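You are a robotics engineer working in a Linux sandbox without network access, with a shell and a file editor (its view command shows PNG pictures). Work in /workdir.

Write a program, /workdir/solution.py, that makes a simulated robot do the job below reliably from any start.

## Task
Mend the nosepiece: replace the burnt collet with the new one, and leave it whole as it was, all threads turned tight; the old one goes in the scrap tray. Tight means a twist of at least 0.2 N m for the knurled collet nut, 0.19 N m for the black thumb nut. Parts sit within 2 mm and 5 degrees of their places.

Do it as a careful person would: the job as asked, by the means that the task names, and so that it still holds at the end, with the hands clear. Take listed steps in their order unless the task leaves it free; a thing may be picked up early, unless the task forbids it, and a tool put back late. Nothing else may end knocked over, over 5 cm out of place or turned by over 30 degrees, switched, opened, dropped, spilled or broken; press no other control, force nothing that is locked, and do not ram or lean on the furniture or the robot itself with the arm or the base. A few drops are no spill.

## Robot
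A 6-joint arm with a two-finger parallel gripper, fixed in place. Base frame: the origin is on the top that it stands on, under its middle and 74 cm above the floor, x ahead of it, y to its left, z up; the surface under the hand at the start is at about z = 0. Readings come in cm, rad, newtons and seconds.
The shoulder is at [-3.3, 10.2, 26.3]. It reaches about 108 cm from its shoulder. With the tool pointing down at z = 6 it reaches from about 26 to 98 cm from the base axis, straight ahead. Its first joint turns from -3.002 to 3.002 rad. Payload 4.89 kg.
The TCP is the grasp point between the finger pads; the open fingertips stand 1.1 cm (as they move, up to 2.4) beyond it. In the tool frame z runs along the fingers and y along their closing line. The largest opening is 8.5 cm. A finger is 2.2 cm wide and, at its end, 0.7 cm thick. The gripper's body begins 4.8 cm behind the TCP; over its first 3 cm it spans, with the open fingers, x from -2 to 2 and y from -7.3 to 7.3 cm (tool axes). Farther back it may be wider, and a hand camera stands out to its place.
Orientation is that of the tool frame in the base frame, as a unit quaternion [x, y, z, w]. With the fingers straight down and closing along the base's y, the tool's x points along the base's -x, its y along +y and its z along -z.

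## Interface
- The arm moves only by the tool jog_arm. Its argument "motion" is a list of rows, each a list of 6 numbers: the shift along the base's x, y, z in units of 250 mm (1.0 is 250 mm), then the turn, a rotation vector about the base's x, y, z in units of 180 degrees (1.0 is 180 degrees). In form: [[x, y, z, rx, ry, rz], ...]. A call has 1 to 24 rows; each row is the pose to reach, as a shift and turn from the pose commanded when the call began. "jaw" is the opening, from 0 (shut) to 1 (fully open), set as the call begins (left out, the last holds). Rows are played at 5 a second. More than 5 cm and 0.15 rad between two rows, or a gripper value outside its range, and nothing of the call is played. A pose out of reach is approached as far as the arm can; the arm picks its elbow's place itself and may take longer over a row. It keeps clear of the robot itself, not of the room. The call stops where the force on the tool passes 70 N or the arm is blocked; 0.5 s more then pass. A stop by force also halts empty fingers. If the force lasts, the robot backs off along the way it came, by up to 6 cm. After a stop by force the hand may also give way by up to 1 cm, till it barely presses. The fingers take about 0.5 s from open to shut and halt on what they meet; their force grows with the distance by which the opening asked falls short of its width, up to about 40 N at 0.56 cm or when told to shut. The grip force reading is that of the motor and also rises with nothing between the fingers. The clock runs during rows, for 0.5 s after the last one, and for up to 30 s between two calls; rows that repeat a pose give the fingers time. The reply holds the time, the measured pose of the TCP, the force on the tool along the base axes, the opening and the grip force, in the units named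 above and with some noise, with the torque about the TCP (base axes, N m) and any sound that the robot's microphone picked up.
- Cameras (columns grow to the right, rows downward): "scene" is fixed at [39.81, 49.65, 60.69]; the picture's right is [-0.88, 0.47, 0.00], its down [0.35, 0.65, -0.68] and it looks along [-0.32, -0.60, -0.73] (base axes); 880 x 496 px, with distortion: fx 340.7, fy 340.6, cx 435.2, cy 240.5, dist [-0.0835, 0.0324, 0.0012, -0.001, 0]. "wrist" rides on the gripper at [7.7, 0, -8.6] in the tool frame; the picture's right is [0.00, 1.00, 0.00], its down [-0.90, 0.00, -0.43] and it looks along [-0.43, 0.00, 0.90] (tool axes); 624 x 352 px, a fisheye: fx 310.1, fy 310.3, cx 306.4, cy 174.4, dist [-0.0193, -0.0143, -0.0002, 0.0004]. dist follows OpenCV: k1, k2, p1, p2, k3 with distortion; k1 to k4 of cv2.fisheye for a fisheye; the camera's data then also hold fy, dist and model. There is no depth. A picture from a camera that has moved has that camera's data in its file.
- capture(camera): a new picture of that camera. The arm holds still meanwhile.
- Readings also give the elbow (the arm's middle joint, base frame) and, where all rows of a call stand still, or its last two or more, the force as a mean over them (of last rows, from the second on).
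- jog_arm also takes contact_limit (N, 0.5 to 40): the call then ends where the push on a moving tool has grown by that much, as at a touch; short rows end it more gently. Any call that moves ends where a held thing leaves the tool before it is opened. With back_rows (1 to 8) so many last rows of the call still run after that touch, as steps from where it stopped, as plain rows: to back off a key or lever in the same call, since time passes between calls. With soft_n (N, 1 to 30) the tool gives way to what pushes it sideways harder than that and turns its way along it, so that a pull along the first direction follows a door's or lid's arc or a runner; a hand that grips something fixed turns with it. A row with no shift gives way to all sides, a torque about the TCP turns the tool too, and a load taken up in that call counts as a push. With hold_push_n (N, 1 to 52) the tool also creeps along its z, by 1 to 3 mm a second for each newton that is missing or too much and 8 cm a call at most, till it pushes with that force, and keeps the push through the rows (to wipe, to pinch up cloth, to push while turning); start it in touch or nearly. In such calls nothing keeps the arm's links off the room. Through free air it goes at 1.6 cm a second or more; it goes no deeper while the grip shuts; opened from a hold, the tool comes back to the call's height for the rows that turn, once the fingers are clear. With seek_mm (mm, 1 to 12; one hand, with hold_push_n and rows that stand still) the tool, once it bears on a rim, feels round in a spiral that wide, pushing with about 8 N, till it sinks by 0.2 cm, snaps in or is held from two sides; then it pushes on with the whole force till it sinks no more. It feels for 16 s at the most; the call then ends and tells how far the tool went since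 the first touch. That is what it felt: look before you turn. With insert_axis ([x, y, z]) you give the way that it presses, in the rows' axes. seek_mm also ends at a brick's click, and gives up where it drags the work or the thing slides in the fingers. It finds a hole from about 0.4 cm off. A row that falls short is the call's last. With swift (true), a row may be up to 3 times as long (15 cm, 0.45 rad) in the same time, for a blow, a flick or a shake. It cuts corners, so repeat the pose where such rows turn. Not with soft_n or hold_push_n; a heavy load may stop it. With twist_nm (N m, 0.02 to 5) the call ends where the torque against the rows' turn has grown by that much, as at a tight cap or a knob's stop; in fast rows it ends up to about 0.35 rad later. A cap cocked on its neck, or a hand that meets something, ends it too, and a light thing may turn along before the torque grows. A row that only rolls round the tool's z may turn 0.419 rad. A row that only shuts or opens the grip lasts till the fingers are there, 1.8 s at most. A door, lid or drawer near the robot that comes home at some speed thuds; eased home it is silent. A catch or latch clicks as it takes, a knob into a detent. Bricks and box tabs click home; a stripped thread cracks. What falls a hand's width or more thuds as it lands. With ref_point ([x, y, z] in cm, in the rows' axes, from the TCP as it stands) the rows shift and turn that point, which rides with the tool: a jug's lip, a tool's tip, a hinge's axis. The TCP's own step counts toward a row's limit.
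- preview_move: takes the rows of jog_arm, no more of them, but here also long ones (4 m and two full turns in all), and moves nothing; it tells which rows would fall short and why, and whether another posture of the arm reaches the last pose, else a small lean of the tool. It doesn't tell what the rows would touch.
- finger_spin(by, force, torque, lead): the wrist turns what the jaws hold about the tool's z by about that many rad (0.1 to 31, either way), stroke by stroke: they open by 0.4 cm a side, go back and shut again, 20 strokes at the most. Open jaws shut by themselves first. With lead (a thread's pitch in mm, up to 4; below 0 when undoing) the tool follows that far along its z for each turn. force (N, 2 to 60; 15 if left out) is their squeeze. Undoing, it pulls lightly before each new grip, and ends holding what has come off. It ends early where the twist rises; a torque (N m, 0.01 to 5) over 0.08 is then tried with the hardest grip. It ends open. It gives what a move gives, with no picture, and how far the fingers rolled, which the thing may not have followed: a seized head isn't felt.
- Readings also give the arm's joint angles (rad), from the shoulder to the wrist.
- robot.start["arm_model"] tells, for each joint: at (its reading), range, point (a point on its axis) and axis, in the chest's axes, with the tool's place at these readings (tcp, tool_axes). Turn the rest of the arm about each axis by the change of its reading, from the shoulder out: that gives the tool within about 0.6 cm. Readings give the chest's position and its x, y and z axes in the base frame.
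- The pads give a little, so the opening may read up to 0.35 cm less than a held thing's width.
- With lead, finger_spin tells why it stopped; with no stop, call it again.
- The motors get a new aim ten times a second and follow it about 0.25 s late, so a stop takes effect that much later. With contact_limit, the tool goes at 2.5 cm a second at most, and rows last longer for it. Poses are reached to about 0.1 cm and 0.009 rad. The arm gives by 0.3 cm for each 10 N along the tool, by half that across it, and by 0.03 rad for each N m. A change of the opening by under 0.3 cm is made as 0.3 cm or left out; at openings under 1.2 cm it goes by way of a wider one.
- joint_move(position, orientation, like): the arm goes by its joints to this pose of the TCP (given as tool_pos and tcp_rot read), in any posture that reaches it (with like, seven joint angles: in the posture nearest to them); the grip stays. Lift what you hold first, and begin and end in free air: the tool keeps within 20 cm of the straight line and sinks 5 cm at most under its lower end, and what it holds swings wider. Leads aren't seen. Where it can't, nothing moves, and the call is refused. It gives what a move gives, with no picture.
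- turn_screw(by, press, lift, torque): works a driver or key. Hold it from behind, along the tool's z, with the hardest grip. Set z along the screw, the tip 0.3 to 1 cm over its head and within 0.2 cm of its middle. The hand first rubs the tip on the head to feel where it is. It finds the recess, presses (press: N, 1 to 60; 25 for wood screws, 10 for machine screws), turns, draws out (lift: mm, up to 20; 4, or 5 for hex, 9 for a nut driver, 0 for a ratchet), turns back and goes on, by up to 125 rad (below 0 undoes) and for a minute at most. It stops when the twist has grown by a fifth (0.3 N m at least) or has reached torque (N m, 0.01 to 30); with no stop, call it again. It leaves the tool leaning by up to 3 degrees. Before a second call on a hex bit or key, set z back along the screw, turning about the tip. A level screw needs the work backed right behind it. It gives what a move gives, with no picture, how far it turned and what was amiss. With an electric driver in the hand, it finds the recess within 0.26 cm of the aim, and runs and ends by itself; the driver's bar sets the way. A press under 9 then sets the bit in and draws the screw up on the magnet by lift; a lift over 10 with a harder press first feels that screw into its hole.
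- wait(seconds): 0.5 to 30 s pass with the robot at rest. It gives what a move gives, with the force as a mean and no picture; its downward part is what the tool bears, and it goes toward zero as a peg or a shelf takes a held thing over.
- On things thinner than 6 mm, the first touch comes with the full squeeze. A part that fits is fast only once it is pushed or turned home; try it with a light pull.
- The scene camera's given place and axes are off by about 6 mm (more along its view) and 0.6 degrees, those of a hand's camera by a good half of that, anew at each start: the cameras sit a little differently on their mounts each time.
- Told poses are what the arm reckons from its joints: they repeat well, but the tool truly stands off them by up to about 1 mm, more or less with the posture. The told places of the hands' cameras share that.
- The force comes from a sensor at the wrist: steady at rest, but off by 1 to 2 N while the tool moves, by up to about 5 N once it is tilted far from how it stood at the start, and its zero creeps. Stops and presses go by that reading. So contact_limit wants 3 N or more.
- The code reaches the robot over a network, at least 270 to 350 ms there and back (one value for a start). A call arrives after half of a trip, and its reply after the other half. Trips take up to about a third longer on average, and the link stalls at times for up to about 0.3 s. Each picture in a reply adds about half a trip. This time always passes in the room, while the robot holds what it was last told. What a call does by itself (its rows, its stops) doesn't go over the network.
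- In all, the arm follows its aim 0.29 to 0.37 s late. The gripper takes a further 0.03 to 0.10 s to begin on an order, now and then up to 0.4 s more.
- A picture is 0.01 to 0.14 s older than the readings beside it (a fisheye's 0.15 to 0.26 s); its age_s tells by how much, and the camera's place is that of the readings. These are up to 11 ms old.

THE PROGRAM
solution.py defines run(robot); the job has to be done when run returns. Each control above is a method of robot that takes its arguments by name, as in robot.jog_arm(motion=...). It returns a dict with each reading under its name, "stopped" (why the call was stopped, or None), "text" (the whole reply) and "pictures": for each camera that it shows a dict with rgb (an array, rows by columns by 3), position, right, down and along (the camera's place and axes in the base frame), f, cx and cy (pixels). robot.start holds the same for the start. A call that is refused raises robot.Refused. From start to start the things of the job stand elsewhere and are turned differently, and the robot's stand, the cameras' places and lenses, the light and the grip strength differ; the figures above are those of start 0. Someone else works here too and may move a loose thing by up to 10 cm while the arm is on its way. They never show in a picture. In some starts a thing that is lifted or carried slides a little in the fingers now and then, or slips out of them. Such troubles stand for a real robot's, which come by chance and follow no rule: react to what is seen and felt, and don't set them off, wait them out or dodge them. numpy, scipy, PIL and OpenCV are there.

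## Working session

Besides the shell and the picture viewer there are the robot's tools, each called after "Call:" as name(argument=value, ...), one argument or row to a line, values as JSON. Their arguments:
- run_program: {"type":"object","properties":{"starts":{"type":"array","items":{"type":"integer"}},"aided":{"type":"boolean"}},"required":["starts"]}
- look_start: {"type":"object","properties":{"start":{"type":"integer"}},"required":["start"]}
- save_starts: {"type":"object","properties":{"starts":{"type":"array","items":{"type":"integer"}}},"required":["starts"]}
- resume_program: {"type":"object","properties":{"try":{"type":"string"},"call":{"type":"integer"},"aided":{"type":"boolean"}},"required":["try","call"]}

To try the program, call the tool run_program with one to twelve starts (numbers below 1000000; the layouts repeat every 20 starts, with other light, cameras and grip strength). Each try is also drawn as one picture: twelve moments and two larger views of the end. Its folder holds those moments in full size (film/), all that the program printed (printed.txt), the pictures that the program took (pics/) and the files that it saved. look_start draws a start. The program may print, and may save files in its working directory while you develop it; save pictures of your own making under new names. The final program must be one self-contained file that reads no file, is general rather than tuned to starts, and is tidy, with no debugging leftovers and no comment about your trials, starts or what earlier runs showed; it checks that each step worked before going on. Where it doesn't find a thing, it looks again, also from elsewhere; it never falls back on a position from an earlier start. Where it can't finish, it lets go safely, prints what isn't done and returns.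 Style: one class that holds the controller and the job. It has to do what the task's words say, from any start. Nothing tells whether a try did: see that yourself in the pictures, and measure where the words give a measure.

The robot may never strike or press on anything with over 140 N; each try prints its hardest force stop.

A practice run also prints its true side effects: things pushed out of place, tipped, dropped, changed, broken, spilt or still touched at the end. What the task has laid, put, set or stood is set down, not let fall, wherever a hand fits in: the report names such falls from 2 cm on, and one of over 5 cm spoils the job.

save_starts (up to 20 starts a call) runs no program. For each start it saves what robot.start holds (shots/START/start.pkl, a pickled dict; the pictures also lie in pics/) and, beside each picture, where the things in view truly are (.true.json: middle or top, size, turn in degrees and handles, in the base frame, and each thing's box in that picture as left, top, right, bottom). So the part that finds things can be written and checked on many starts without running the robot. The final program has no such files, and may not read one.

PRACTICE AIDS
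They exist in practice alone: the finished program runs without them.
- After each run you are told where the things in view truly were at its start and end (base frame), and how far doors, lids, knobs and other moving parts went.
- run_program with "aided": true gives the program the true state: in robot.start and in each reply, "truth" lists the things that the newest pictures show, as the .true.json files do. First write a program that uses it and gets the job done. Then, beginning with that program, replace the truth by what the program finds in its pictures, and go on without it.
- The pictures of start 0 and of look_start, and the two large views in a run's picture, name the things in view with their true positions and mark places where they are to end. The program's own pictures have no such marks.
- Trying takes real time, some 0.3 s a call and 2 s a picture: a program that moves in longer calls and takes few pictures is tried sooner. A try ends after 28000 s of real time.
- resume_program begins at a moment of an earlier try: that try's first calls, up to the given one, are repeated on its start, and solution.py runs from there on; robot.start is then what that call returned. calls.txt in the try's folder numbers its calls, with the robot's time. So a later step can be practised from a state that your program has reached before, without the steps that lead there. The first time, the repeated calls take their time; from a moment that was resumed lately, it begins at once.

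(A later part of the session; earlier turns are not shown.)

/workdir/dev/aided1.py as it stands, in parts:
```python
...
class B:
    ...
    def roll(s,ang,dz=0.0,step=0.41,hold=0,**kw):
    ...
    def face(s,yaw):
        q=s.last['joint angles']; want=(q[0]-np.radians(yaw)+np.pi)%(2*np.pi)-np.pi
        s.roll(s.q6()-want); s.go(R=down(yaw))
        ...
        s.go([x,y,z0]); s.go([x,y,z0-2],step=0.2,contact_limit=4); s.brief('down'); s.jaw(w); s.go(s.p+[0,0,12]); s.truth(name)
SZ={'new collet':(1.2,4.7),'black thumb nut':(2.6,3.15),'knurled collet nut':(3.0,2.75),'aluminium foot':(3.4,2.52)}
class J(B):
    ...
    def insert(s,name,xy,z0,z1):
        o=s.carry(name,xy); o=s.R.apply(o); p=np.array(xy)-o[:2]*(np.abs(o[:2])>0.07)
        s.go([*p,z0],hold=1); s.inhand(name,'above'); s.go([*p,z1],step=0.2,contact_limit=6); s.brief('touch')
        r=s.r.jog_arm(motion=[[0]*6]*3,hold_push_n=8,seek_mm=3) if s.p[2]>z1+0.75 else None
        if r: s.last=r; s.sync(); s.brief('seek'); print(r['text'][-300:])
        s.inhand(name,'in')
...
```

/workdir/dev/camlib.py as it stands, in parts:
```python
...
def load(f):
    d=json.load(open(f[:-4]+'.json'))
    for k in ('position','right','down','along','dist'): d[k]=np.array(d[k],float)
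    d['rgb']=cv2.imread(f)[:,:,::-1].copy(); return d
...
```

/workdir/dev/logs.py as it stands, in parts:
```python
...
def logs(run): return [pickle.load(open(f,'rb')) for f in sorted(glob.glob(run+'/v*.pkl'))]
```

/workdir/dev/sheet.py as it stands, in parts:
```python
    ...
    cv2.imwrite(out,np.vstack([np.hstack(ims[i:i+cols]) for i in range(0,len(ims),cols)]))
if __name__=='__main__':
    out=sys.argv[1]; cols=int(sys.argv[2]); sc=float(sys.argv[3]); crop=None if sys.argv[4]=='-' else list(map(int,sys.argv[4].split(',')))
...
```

View /workdir/viz/a.png

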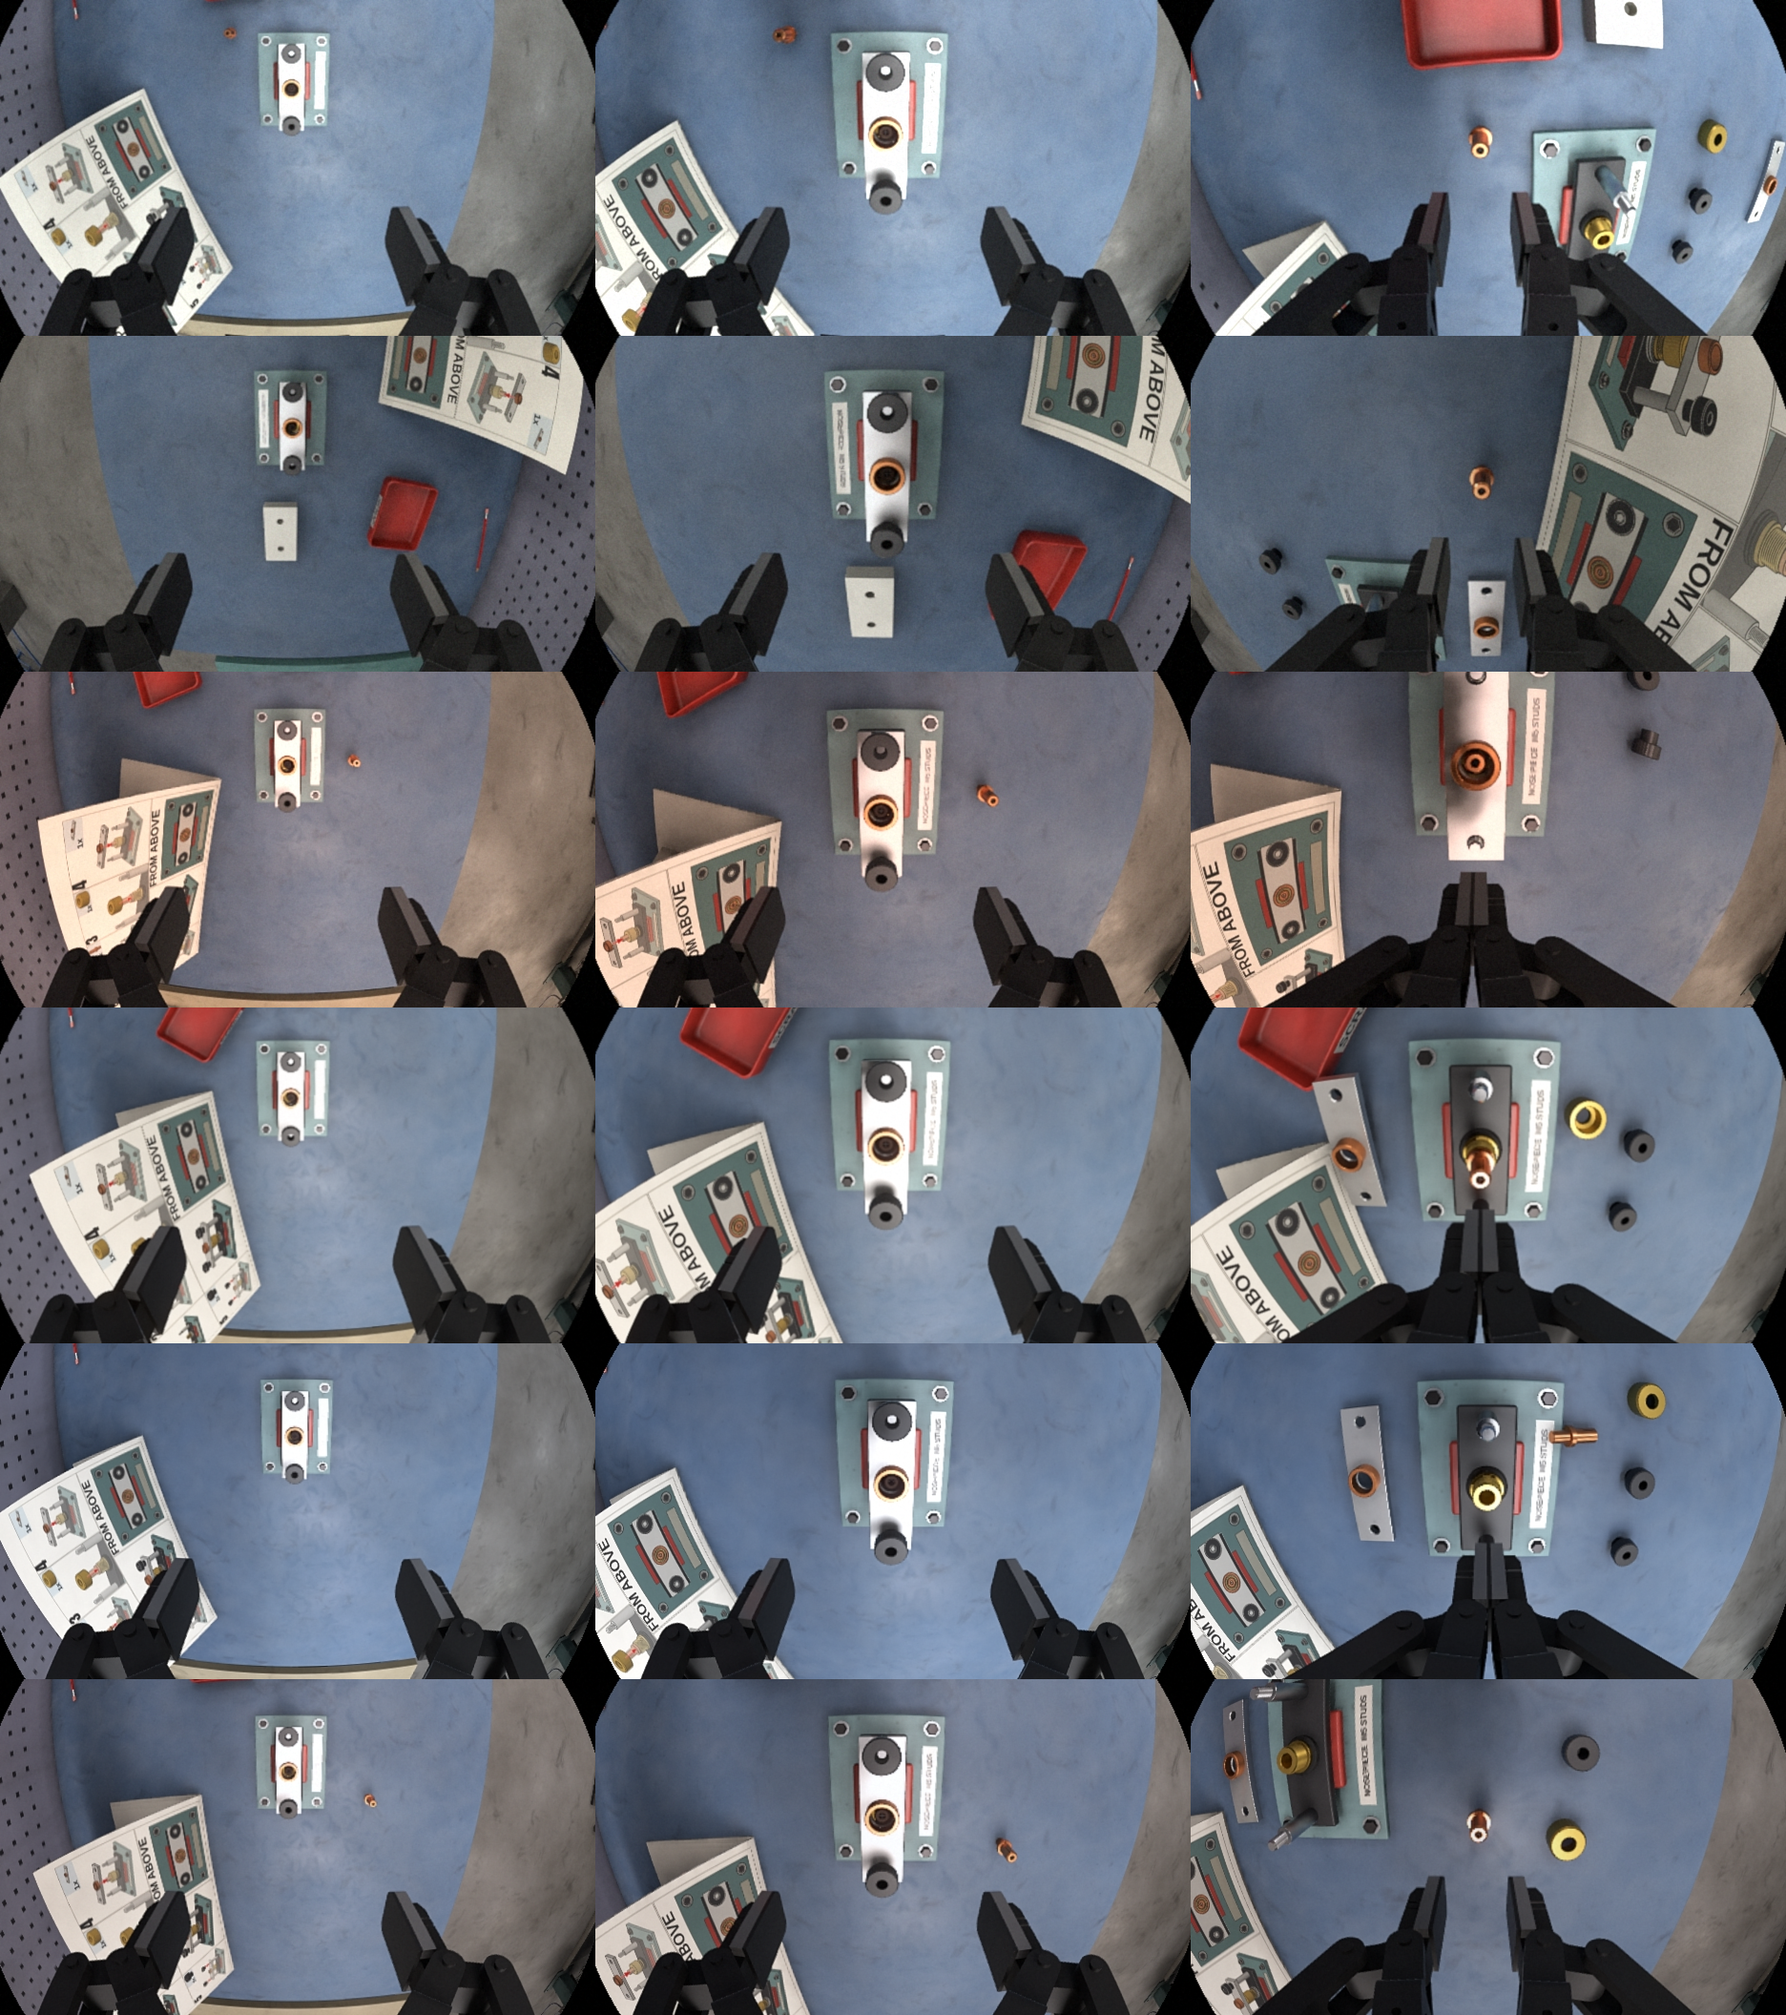

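```bash
cd /workdir; cat > dev/vis.py <<'EOF'
import cv2
import numpy as np
from scipy.spatial.transform import Rotation

UP = np.array([0.0, 0.0, 1.0])


def frame(position=(0, 0, 0), turn=(0, 0, 0)):
    """A pose as a 4x4 matrix; turn is a rotation vector or a rotation matrix."""
    pose = np.eye(4)
    turn = np.asarray(turn, float)
    pose[:3, :3] = turn if turn.ndim == 2 else cv2.Rodrigues(turn)[0]
    pose[:3, 3] = position
    return pose


def moved(pose, points):
    return np.asarray(points, float) @ pose[:3, :3].T + pose[:3, 3]


def unit(vectors):
    return vectors / (np.linalg.norm(vectors, axis=-1, keepdims=True) + 1e-12)


def circle(radius, x=0.0, y=0.0):
    angles = np.linspace(0, 2 * np.pi, 32 if radius > 0.7 else 20, endpoint=False)
    return np.c_[x + radius * np.cos(angles), y + radius * np.sin(angles)]


def oblong(x0, x1, y0, y1):
    return np.array([[x0, y0], [x1, y0], [x1, y1], [x0, y1]], float)


def edge_rows(start, end, face_a, face_b, sharp):
    """Samples along one edge: point, direction, both faces' normals, sharpness."""
    count = max(1, round(np.linalg.norm(end - start) / 0.3))
    return [np.r_[start + (end - start) * (i + 0.5) / count, unit(end - start), face_a, face_b, sharp]
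            for i in range(count)]


def solid(outline, z0, z1, paint=None, taper=1.0, rims=(True, True)):
    """A convex prism, narrowing by taper towards its top."""
    middle = outline.mean(0)
    low = np.c_[outline, np.full(len(outline), z0)]
    high = np.c_[middle + (outline - middle) * taper, np.full(len(outline), z1)]
    low_next, high_next = np.roll(low, -1, 0), np.roll(high, -1, 0)
    sides = unit(np.cross(low_next - low, high - low))
    edges = []
    for i, side in enumerate(sides):
        edges += edge_rows(low[i], high[i], sides[i - 1], side, len(outline) < 8)
        if rims[0]:
            edges += edge_rows(low[i], low_next[i], side, -UP, rims[0] is True)
        if rims[1]:
            edges += edge_rows(high[i], high_next[i], side, UP, rims[1] is True)
    planes = np.r_[np.c_[sides, -(sides * low).sum(1)], [[0, 0, -1, z0], [0, 0, 1, -z1]]]
    return {"edges": np.array(edges), "planes": planes, "paint": paint, "corners": np.r_[low, high]}


def mark(outline, z, facing=1):
    """The outline of a hole or a label on a level face."""
    ring = np.c_[outline, np.full(len(outline), z)]
    rows = [edge_rows(a, b, facing * UP, facing * UP, True) for a, b in zip(ring, np.roll(ring, -1, 0))]
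    return {"edges": np.vstack(rows)}


def placed(shape, pose):
    """A shape (a list of solids and marks) at a pose."""
    result = []
    for piece in shape:
        edges = piece["edges"].copy()
        edges[:, :12] = (edges[:, :12].reshape(-1, 3) @ pose[:3, :3].T).reshape(-1, 12)
        edges[:, :3] += pose[:3, 3]
        piece = dict(piece, edges=edges)
        if "planes" in piece:
            piece.update(planes=piece["planes"] @ np.linalg.inv(pose), corners=moved(pose, piece["corners"]))
        result.append(piece)
    return result


def hidden(shape, points, eye):
    """Which of the points the shape's solids hide from the eye."""
    result = np.zeros(len(points), bool)
    for piece in shape:
        if "planes" in piece:
            planes = piece["planes"]
            here = points @ planes[:, :3].T + planes[:, 3] + 0.01
            slope = (eye - points) @ planes[:, :3].T + 1e-12
            cut = -here / slope
            enter = np.where(slope < 0, cut, 0).max(1)
            leave = np.where(slope > 0, cut, 1).min(1)
            result |= leave > np.maximum(enter, 0)
    return result


def project(view, points):
    local = (points - view["pose"][:3, 3]) @ view["pose"][:3, :3]
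    k = view["dist"]
    if view["model"] == "fisheye":
        off = np.hypot(local[..., 0], local[..., 1]) + 1e-12
        angle = np.arctan2(off, local[..., 2])
        a2 = np.minimum(angle, 1.3) ** 2
        flat = local[..., :2] * (angle * (1 + a2 * (k[0] + a2 * (k[1] + a2 * (k[2] + a2 * k[3])))) / off)[..., None]
    else:
        flat = local[..., :2] / np.maximum(local[..., 2:], 1e-3)
        x, y = flat[..., 0], flat[..., 1]
        r2 = np.minimum(x * x + y * y, 4.0)
        gain = 1 + r2 * (k[0] + r2 * (k[1] + r2 * k[4])) + 2 * k[2] * y + 2 * k[3] * x
        flat = np.stack([x * gain + k[3] * r2, y * gain + k[2] * r2], -1)
    return flat * view["focal"] + view["centre"]


def in_picture(view, pixels, margin=3):
    height, width = view["image"].shape[:2]
    return ((pixels >= margin) & (pixels < np.array([width, height]) - 1 - margin)).all(-1)


def sample(image, pixels):
    flat = np.clip(pixels, -9, 9999).reshape(-1, pixels.shape[-2], 2).astype(np.float32)
    values = cv2.remap(image, flat, None, cv2.INTER_LINEAR, borderMode=cv2.BORDER_CONSTANT)
    return values.reshape(pixels.shape[:-1] + image.shape[2:])


def visible_edges(view, shape, pose, screens=()):
    """Edge samples that the view shows: their places on the shape, pixels and normals in the picture."""
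    rows = np.vstack([piece["edges"] for piece in shape])
    eye = moved(np.linalg.inv(pose), view["pose"][:3, 3])
    sight = unit(eye - rows[:, :3])
    front_a, front_b = (sight * rows[:, 6:9]).sum(1), (sight * rows[:, 9:12]).sum(1)
    keep = np.where(rows[:, 12] > 0, np.maximum(front_a, front_b) > 0.08, front_a * front_b < 0)
    index = np.flatnonzero(keep)
    index = index[~hidden(shape, rows[index, :3], eye)]
    index = index[~hidden([*screens, *view["screens"]], moved(pose, rows[index, :3]), view["pose"][:3, 3])]
    pixels = project(view, moved(pose, rows[index, :3]))
    along = project(view, moved(pose, rows[index, :3] + 0.05 * rows[index, 3:6])) - pixels
    keep = in_picture(view, pixels)
    return rows[index[keep], :3], pixels[keep], unit(along[keep] @ [[0, 1], [-1, 0]]), index[keep]


def edge_search(view, pixels, normals, reach):
    """The offset along each normal to the likeliest edge, and that edge's strength."""
    steps = np.arange(-reach - 1.0, reach + 1.01, 0.5)
    line = pixels[:, None] + steps[:, None] * normals[:, None]
    beside = normals[:, None, ::-1] * [1, -1]
    profile = sum(sample(view["image"], line + k * beside) for k in (-1, 0, 1)) / 3
    strength = np.linalg.norm(profile[:, 2:] - profile[:, :-2], axis=2)
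    left, middle, right = strength[:, :-2], strength[:, 1:-1], strength[:, 2:]
    steps = steps[2:-2]
    score = np.where((middle >= left) & (middle > right), np.sqrt(middle) * np.exp(-(steps / reach) ** 2), 0)
    best = np.arange(len(pixels)), score.argmax(1)
    shift = 0.25 * (left - right)[best] / np.minimum((left - 2 * middle + right)[best], -1e-6)
    found = score[best] > 0
    return np.where(found, steps[best[1]] + shift, 0), np.where(found, middle[best], 0)
EOF
cat > dev/geo.py <<'EOF'
import sys,pickle; sys.path.insert(0,'dev')
from vis import *; from logs import *
def mkview(p):
    A=np.c_[p['right'],p['down'],p['along']]; U,_,V=np.linalg.svd(A)
    img=cv2.GaussianBlur(np.sqrt(p['rgb'].astype(np.float32)/255+0.02),(0,0),0.6)
    return dict(told=frame(p['position'],U@V),pose=frame(p['position'],U@V),dist=np.array(p['dist']),model=p['model'],focal=np.array([p['f'],p['fy']]),centre=np.array([p['cx'],p['cy']]),image=img,rgb=p['rgb'],screens=[])
def draw(view,shape,pose,s=3,col=(0,255,0),im=None):
    if im is None: im=cv2.resize(view['rgb'][:,:,::-1],None,fx=s,fy=s,interpolation=cv2.INTER_CUBIC)
    _,px,n,_=visible_edges(view,shape,pose)
    for p in px: cv2.circle(im,tuple(np.round(((p+.5)*s-.5)*8).astype(int)),6,col,-1,cv2.LINE_AA,3)
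    return im
D0=dict(px=7.6,py0=-5.7,py1=4.5,pz=0.6,lx=4.6,ly0=-5.1,ly1=-3.7,bx=6.35,by0=-4.5,by1=3.3,wr=0.75,wz=0.7,rx=3.0,ry=2.7,rz=1.3,kx=5.8,ky=1.9,kz=2.2,kz0=1.5,
  fx=6.0,fy=1.7,fz0=6.6,fz1=7.5,ro=1.2,ri=0.95,rz1=8.5,nr=1.3,nh=0.45,nz0=8.6,nz1=9.7,nk=0.8,lr=0.6)
def full(d):
    S=[solid(oblong(-d['px'],d['px'],d['py0'],d['py1']),0,d['pz'],rims=(False,True)),mark(oblong(-d['lx'],d['lx'],d['ly0'],d['ly1']),d['pz']+.02),
      solid(oblong(-d['rx'],d['rx'],-d['ry'],d['ry']),d['pz'],d['rz']),solid(oblong(-d['kx'],d['kx'],-d['ky'],d['ky']),d['kz0'],d['kz']),
      solid(oblong(-d['fx'],d['fx'],-d['fy'],d['fy']),d['fz0'],d['fz1']),solid(circle(d['ro']),d['fz1'],d['rz1']),mark(circle(d['ri']),d['rz1'])]
    for sx in(-1,1):
        S+=[solid(circle(d['nr'],sx*4.8),d['nz0'],d['nz1']),mark(circle(d['nh'],sx*4.8),d['nz1']),solid(circle(d['nk'],sx*4.8),d['fz1'],d['nz0'])]
        for y in(d['by0'],d['by1']): S.append(mark(circle(d['wr'],sx*d['bx'],y),d['wz']))
    return S
def rows(S): return np.vstack([p['edges'] for p in S])[:,:3]
def bundle(sets,build,d,free,reaches,fitf=False,verbose=True):
    # sets: dict(views, pose0, x(6 cam + 3 fixture + f))
    for reach in reaches:
        S=build(d); R0=rows(S); dR=[]
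        for k in free:
            r=rows(build({**d,k:d[k]+1e-4})); dR.append((r-R0)/1e-4)
        J=[];E=[];W=[]; n=len(free)
        for si,s in enumerate(sets):
            for v in s['views']:
                def setup(x):
                    v['pose']=v['told']@frame(x[:3],x[3:6]); v.setdefault('f0',v['focal'].copy()); v['focal']=v['f0']*(1+x[9]); return s['pose0']@frame([x[6],x[7],0],[0,0,x[8]])
                pose=setup(s['x']); P,px,nr,idx=visible_edges(v,S,pose); off,st=edge_search(v,px,nr,reach)
                j=np.zeros((len(P),n+10*len(sets)))
                for k in range(n): j[:,k]=((project(v,moved(pose,P+dR[k][idx]*1e-3))-px)*nr).sum(1)/1e-3
                for k in range(10 if fitf else 9):
                    x=s['x'].copy(); x[k]+=1e-4; q=setup(x); j[:,n+10*si+k]=((project(v,moved(q,P))-px)*nr).sum(1)/1e-4
                setup(s['x']); J.append(j);E.append(off);W.append(np.clip(st/0.04,0,1)**2)
        J=np.vstack(J);E=np.concatenate(E);W=np.concatenate(W); dx=np.zeros(J.shape[1])
        for _ in range(5):
            w=W/(1+((E-J@dx)/(0.2*reach))**2)
            dx=np.linalg.solve((J.T*w)@J+np.eye(len(dx))*3,(J.T*w)@E)
        for k in range(n): d[free[k]]+=dx[k]
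        for si,s in enumerate(sets): s['x']=s['x']+dx[n+10*si:n+10*si+10]
    if verbose: print('median |res|',np.median(np.abs(E[W>.5])),'frac<.7',np.mean((np.abs(E)<.7)&(W>.3)))
def getsets():
    sets=[]
    for s in (1,2,3,4,5,7):
        L=logs(f'runs/011_start{s}'); f=[t for l in L[:3] for t in l['truth'] if t['name']=='aluminium foot'][0]
        sets.append(dict(s=s,views=[mkview(l['pic']) for l in L if l['tag']=='cal'],pose0=frame([*f['centre'][:2],0],[0,0,np.radians(f['yaw'])]),x=np.zeros(10)))
    from camlib import load
    sets.append(dict(s=0,views=[mkview(load('runs/003_start0/pics/%03d_wrist.png'%i)) for i in (2,5,7,10,12,15,35)],pose0=frame([75,10,0],[0,0,np.pi]),x=np.zeros(10)))
    return sets
if __name__=='__main__':
    np.set_printoptions(precision=3,suppress=True,linewidth=160)
    sets=getsets(); d=dict(D0)
    bundle(sets,full,d,[],[9,9,7,5,4,3]); free=[k for k in d if k not in('fz1','nz1','fz0')]
    bundle(sets,full,d,free,[4,4,3,3,2,2,2])
    print({k:round(float(v),2) for k,v in d.items()})
    for s in sets: print(s['s'],s['x'])
    pickle.dump((d,{s['s']:s['x'] for s in sets}),open('dev/cal.pkl','wb'))
    ims=[]
    for s,i in((sets[0],5),(sets[2],4),(sets[-1],3),(sets[-1],4)):
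        x=s['x']; ims.append(draw(s['views'][i],full(d),s['pose0']@frame([x[6],x[7],0],[0,0,x[8]]))[:800,420:1420])
    cv2.imwrite('viz/a.png',np.vstack([np.hstack(ims[:2]),np.hstack(ims[2:])]))
    bundle(sets,full,d,[],[2,2,2,2],fitf=True)
    for s in sets: print(s['s'],s['x'])
EOF
time python3 dev/geo.py
```

```text
median |res| 0.5788133405148983 frac<.7 0.520695408794876
median |res| 0.328125536441803 frac<.7 0.7287783413799426
{'px': 7.54, 'py0': -5.74, 'py1': 4.38, 'pz': 0.81, 'lx': 4.62, 'ly0': -5.11, 'ly1': -3.67, 'bx': 6.35, 'by0': -4.49, 'by1': 3.42, 'wr': 0.7, 'wz': 0.7, 'rx': 2.96, 'ry': 2.79, 'rz': 1.26, 'kx': 5.74, 'ky': 2.02, 'kz': 2.57, 'kz0': 1.8, 'fx': 5.99, 'fy': 1.68, 'fz0': 6.6, 'fz1': 7.5, 'ro': 1.28, 'ri': 0.93, 'rz1': 8.5, 'nr': 1.27, 'nh': 0.41, 'nz0': 8.63, 'nz1': 9.7, 'nk': 0.76, 'lr': 0.6}
1 [ 1.738  0.408  0.032 -0.007 -0.092  0.197  0.133  0.002 -0.215  0.   ]
2 [ 2.749  0.326  0.811 -0.004 -0.157  0.329  0.031  0.042 -0.369  0.   ]
3 [ 0.965 -0.068 -0.167 -0.003 -0.027  0.078  0.039  0.036 -0.087  0.   ]
4 [ 3.27   0.642  1.417 -0.003 -0.192  0.41   0.001 -0.023 -0.456  0.   ]
5 [ 0.861  0.022  0.372 -0.    -0.063  0.127  0.016  0.083 -0.145  0.   ]
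7 [ 0.735  0.094 -0.03  -0.002 -0.022  0.06   0.048  0.094 -0.07   0.   ]
0 [ 0.133 -0.019  0.687 -0.004  0.003 -0.005 -0.133 -0.002  0.001  0.   ]
median |res| 0.3271371126174927 frac<.7 0.7322006966937603
1 [ 1.91   0.457 -0.013 -0.006 -0.102  0.218  0.135  0.    -0.238  0.003]
2 [ 2.677  0.305  0.768 -0.004 -0.152  0.319  0.032  0.042 -0.358  0.001]
3 [ 0.919 -0.068 -0.196 -0.003 -0.024  0.073  0.039  0.036 -0.081  0.001]
4 [ 3.233  0.627  1.4   -0.003 -0.189  0.405  0.001 -0.023 -0.45   0.   ]
5 [ 0.87   0.008  0.479 -0.001 -0.064  0.128  0.015  0.082 -0.146 -0.005]
7 [ 0.489  0.09  -0.106 -0.001 -0.008  0.031  0.048  0.095 -0.038  0.003]
0 [ 0.118 -0.023  0.498 -0.004  0.004 -0.005 -0.131 -0.004  0.001  0.008]
real	0m14.686s
user	0m17.468s
sys	0m0.423s
```

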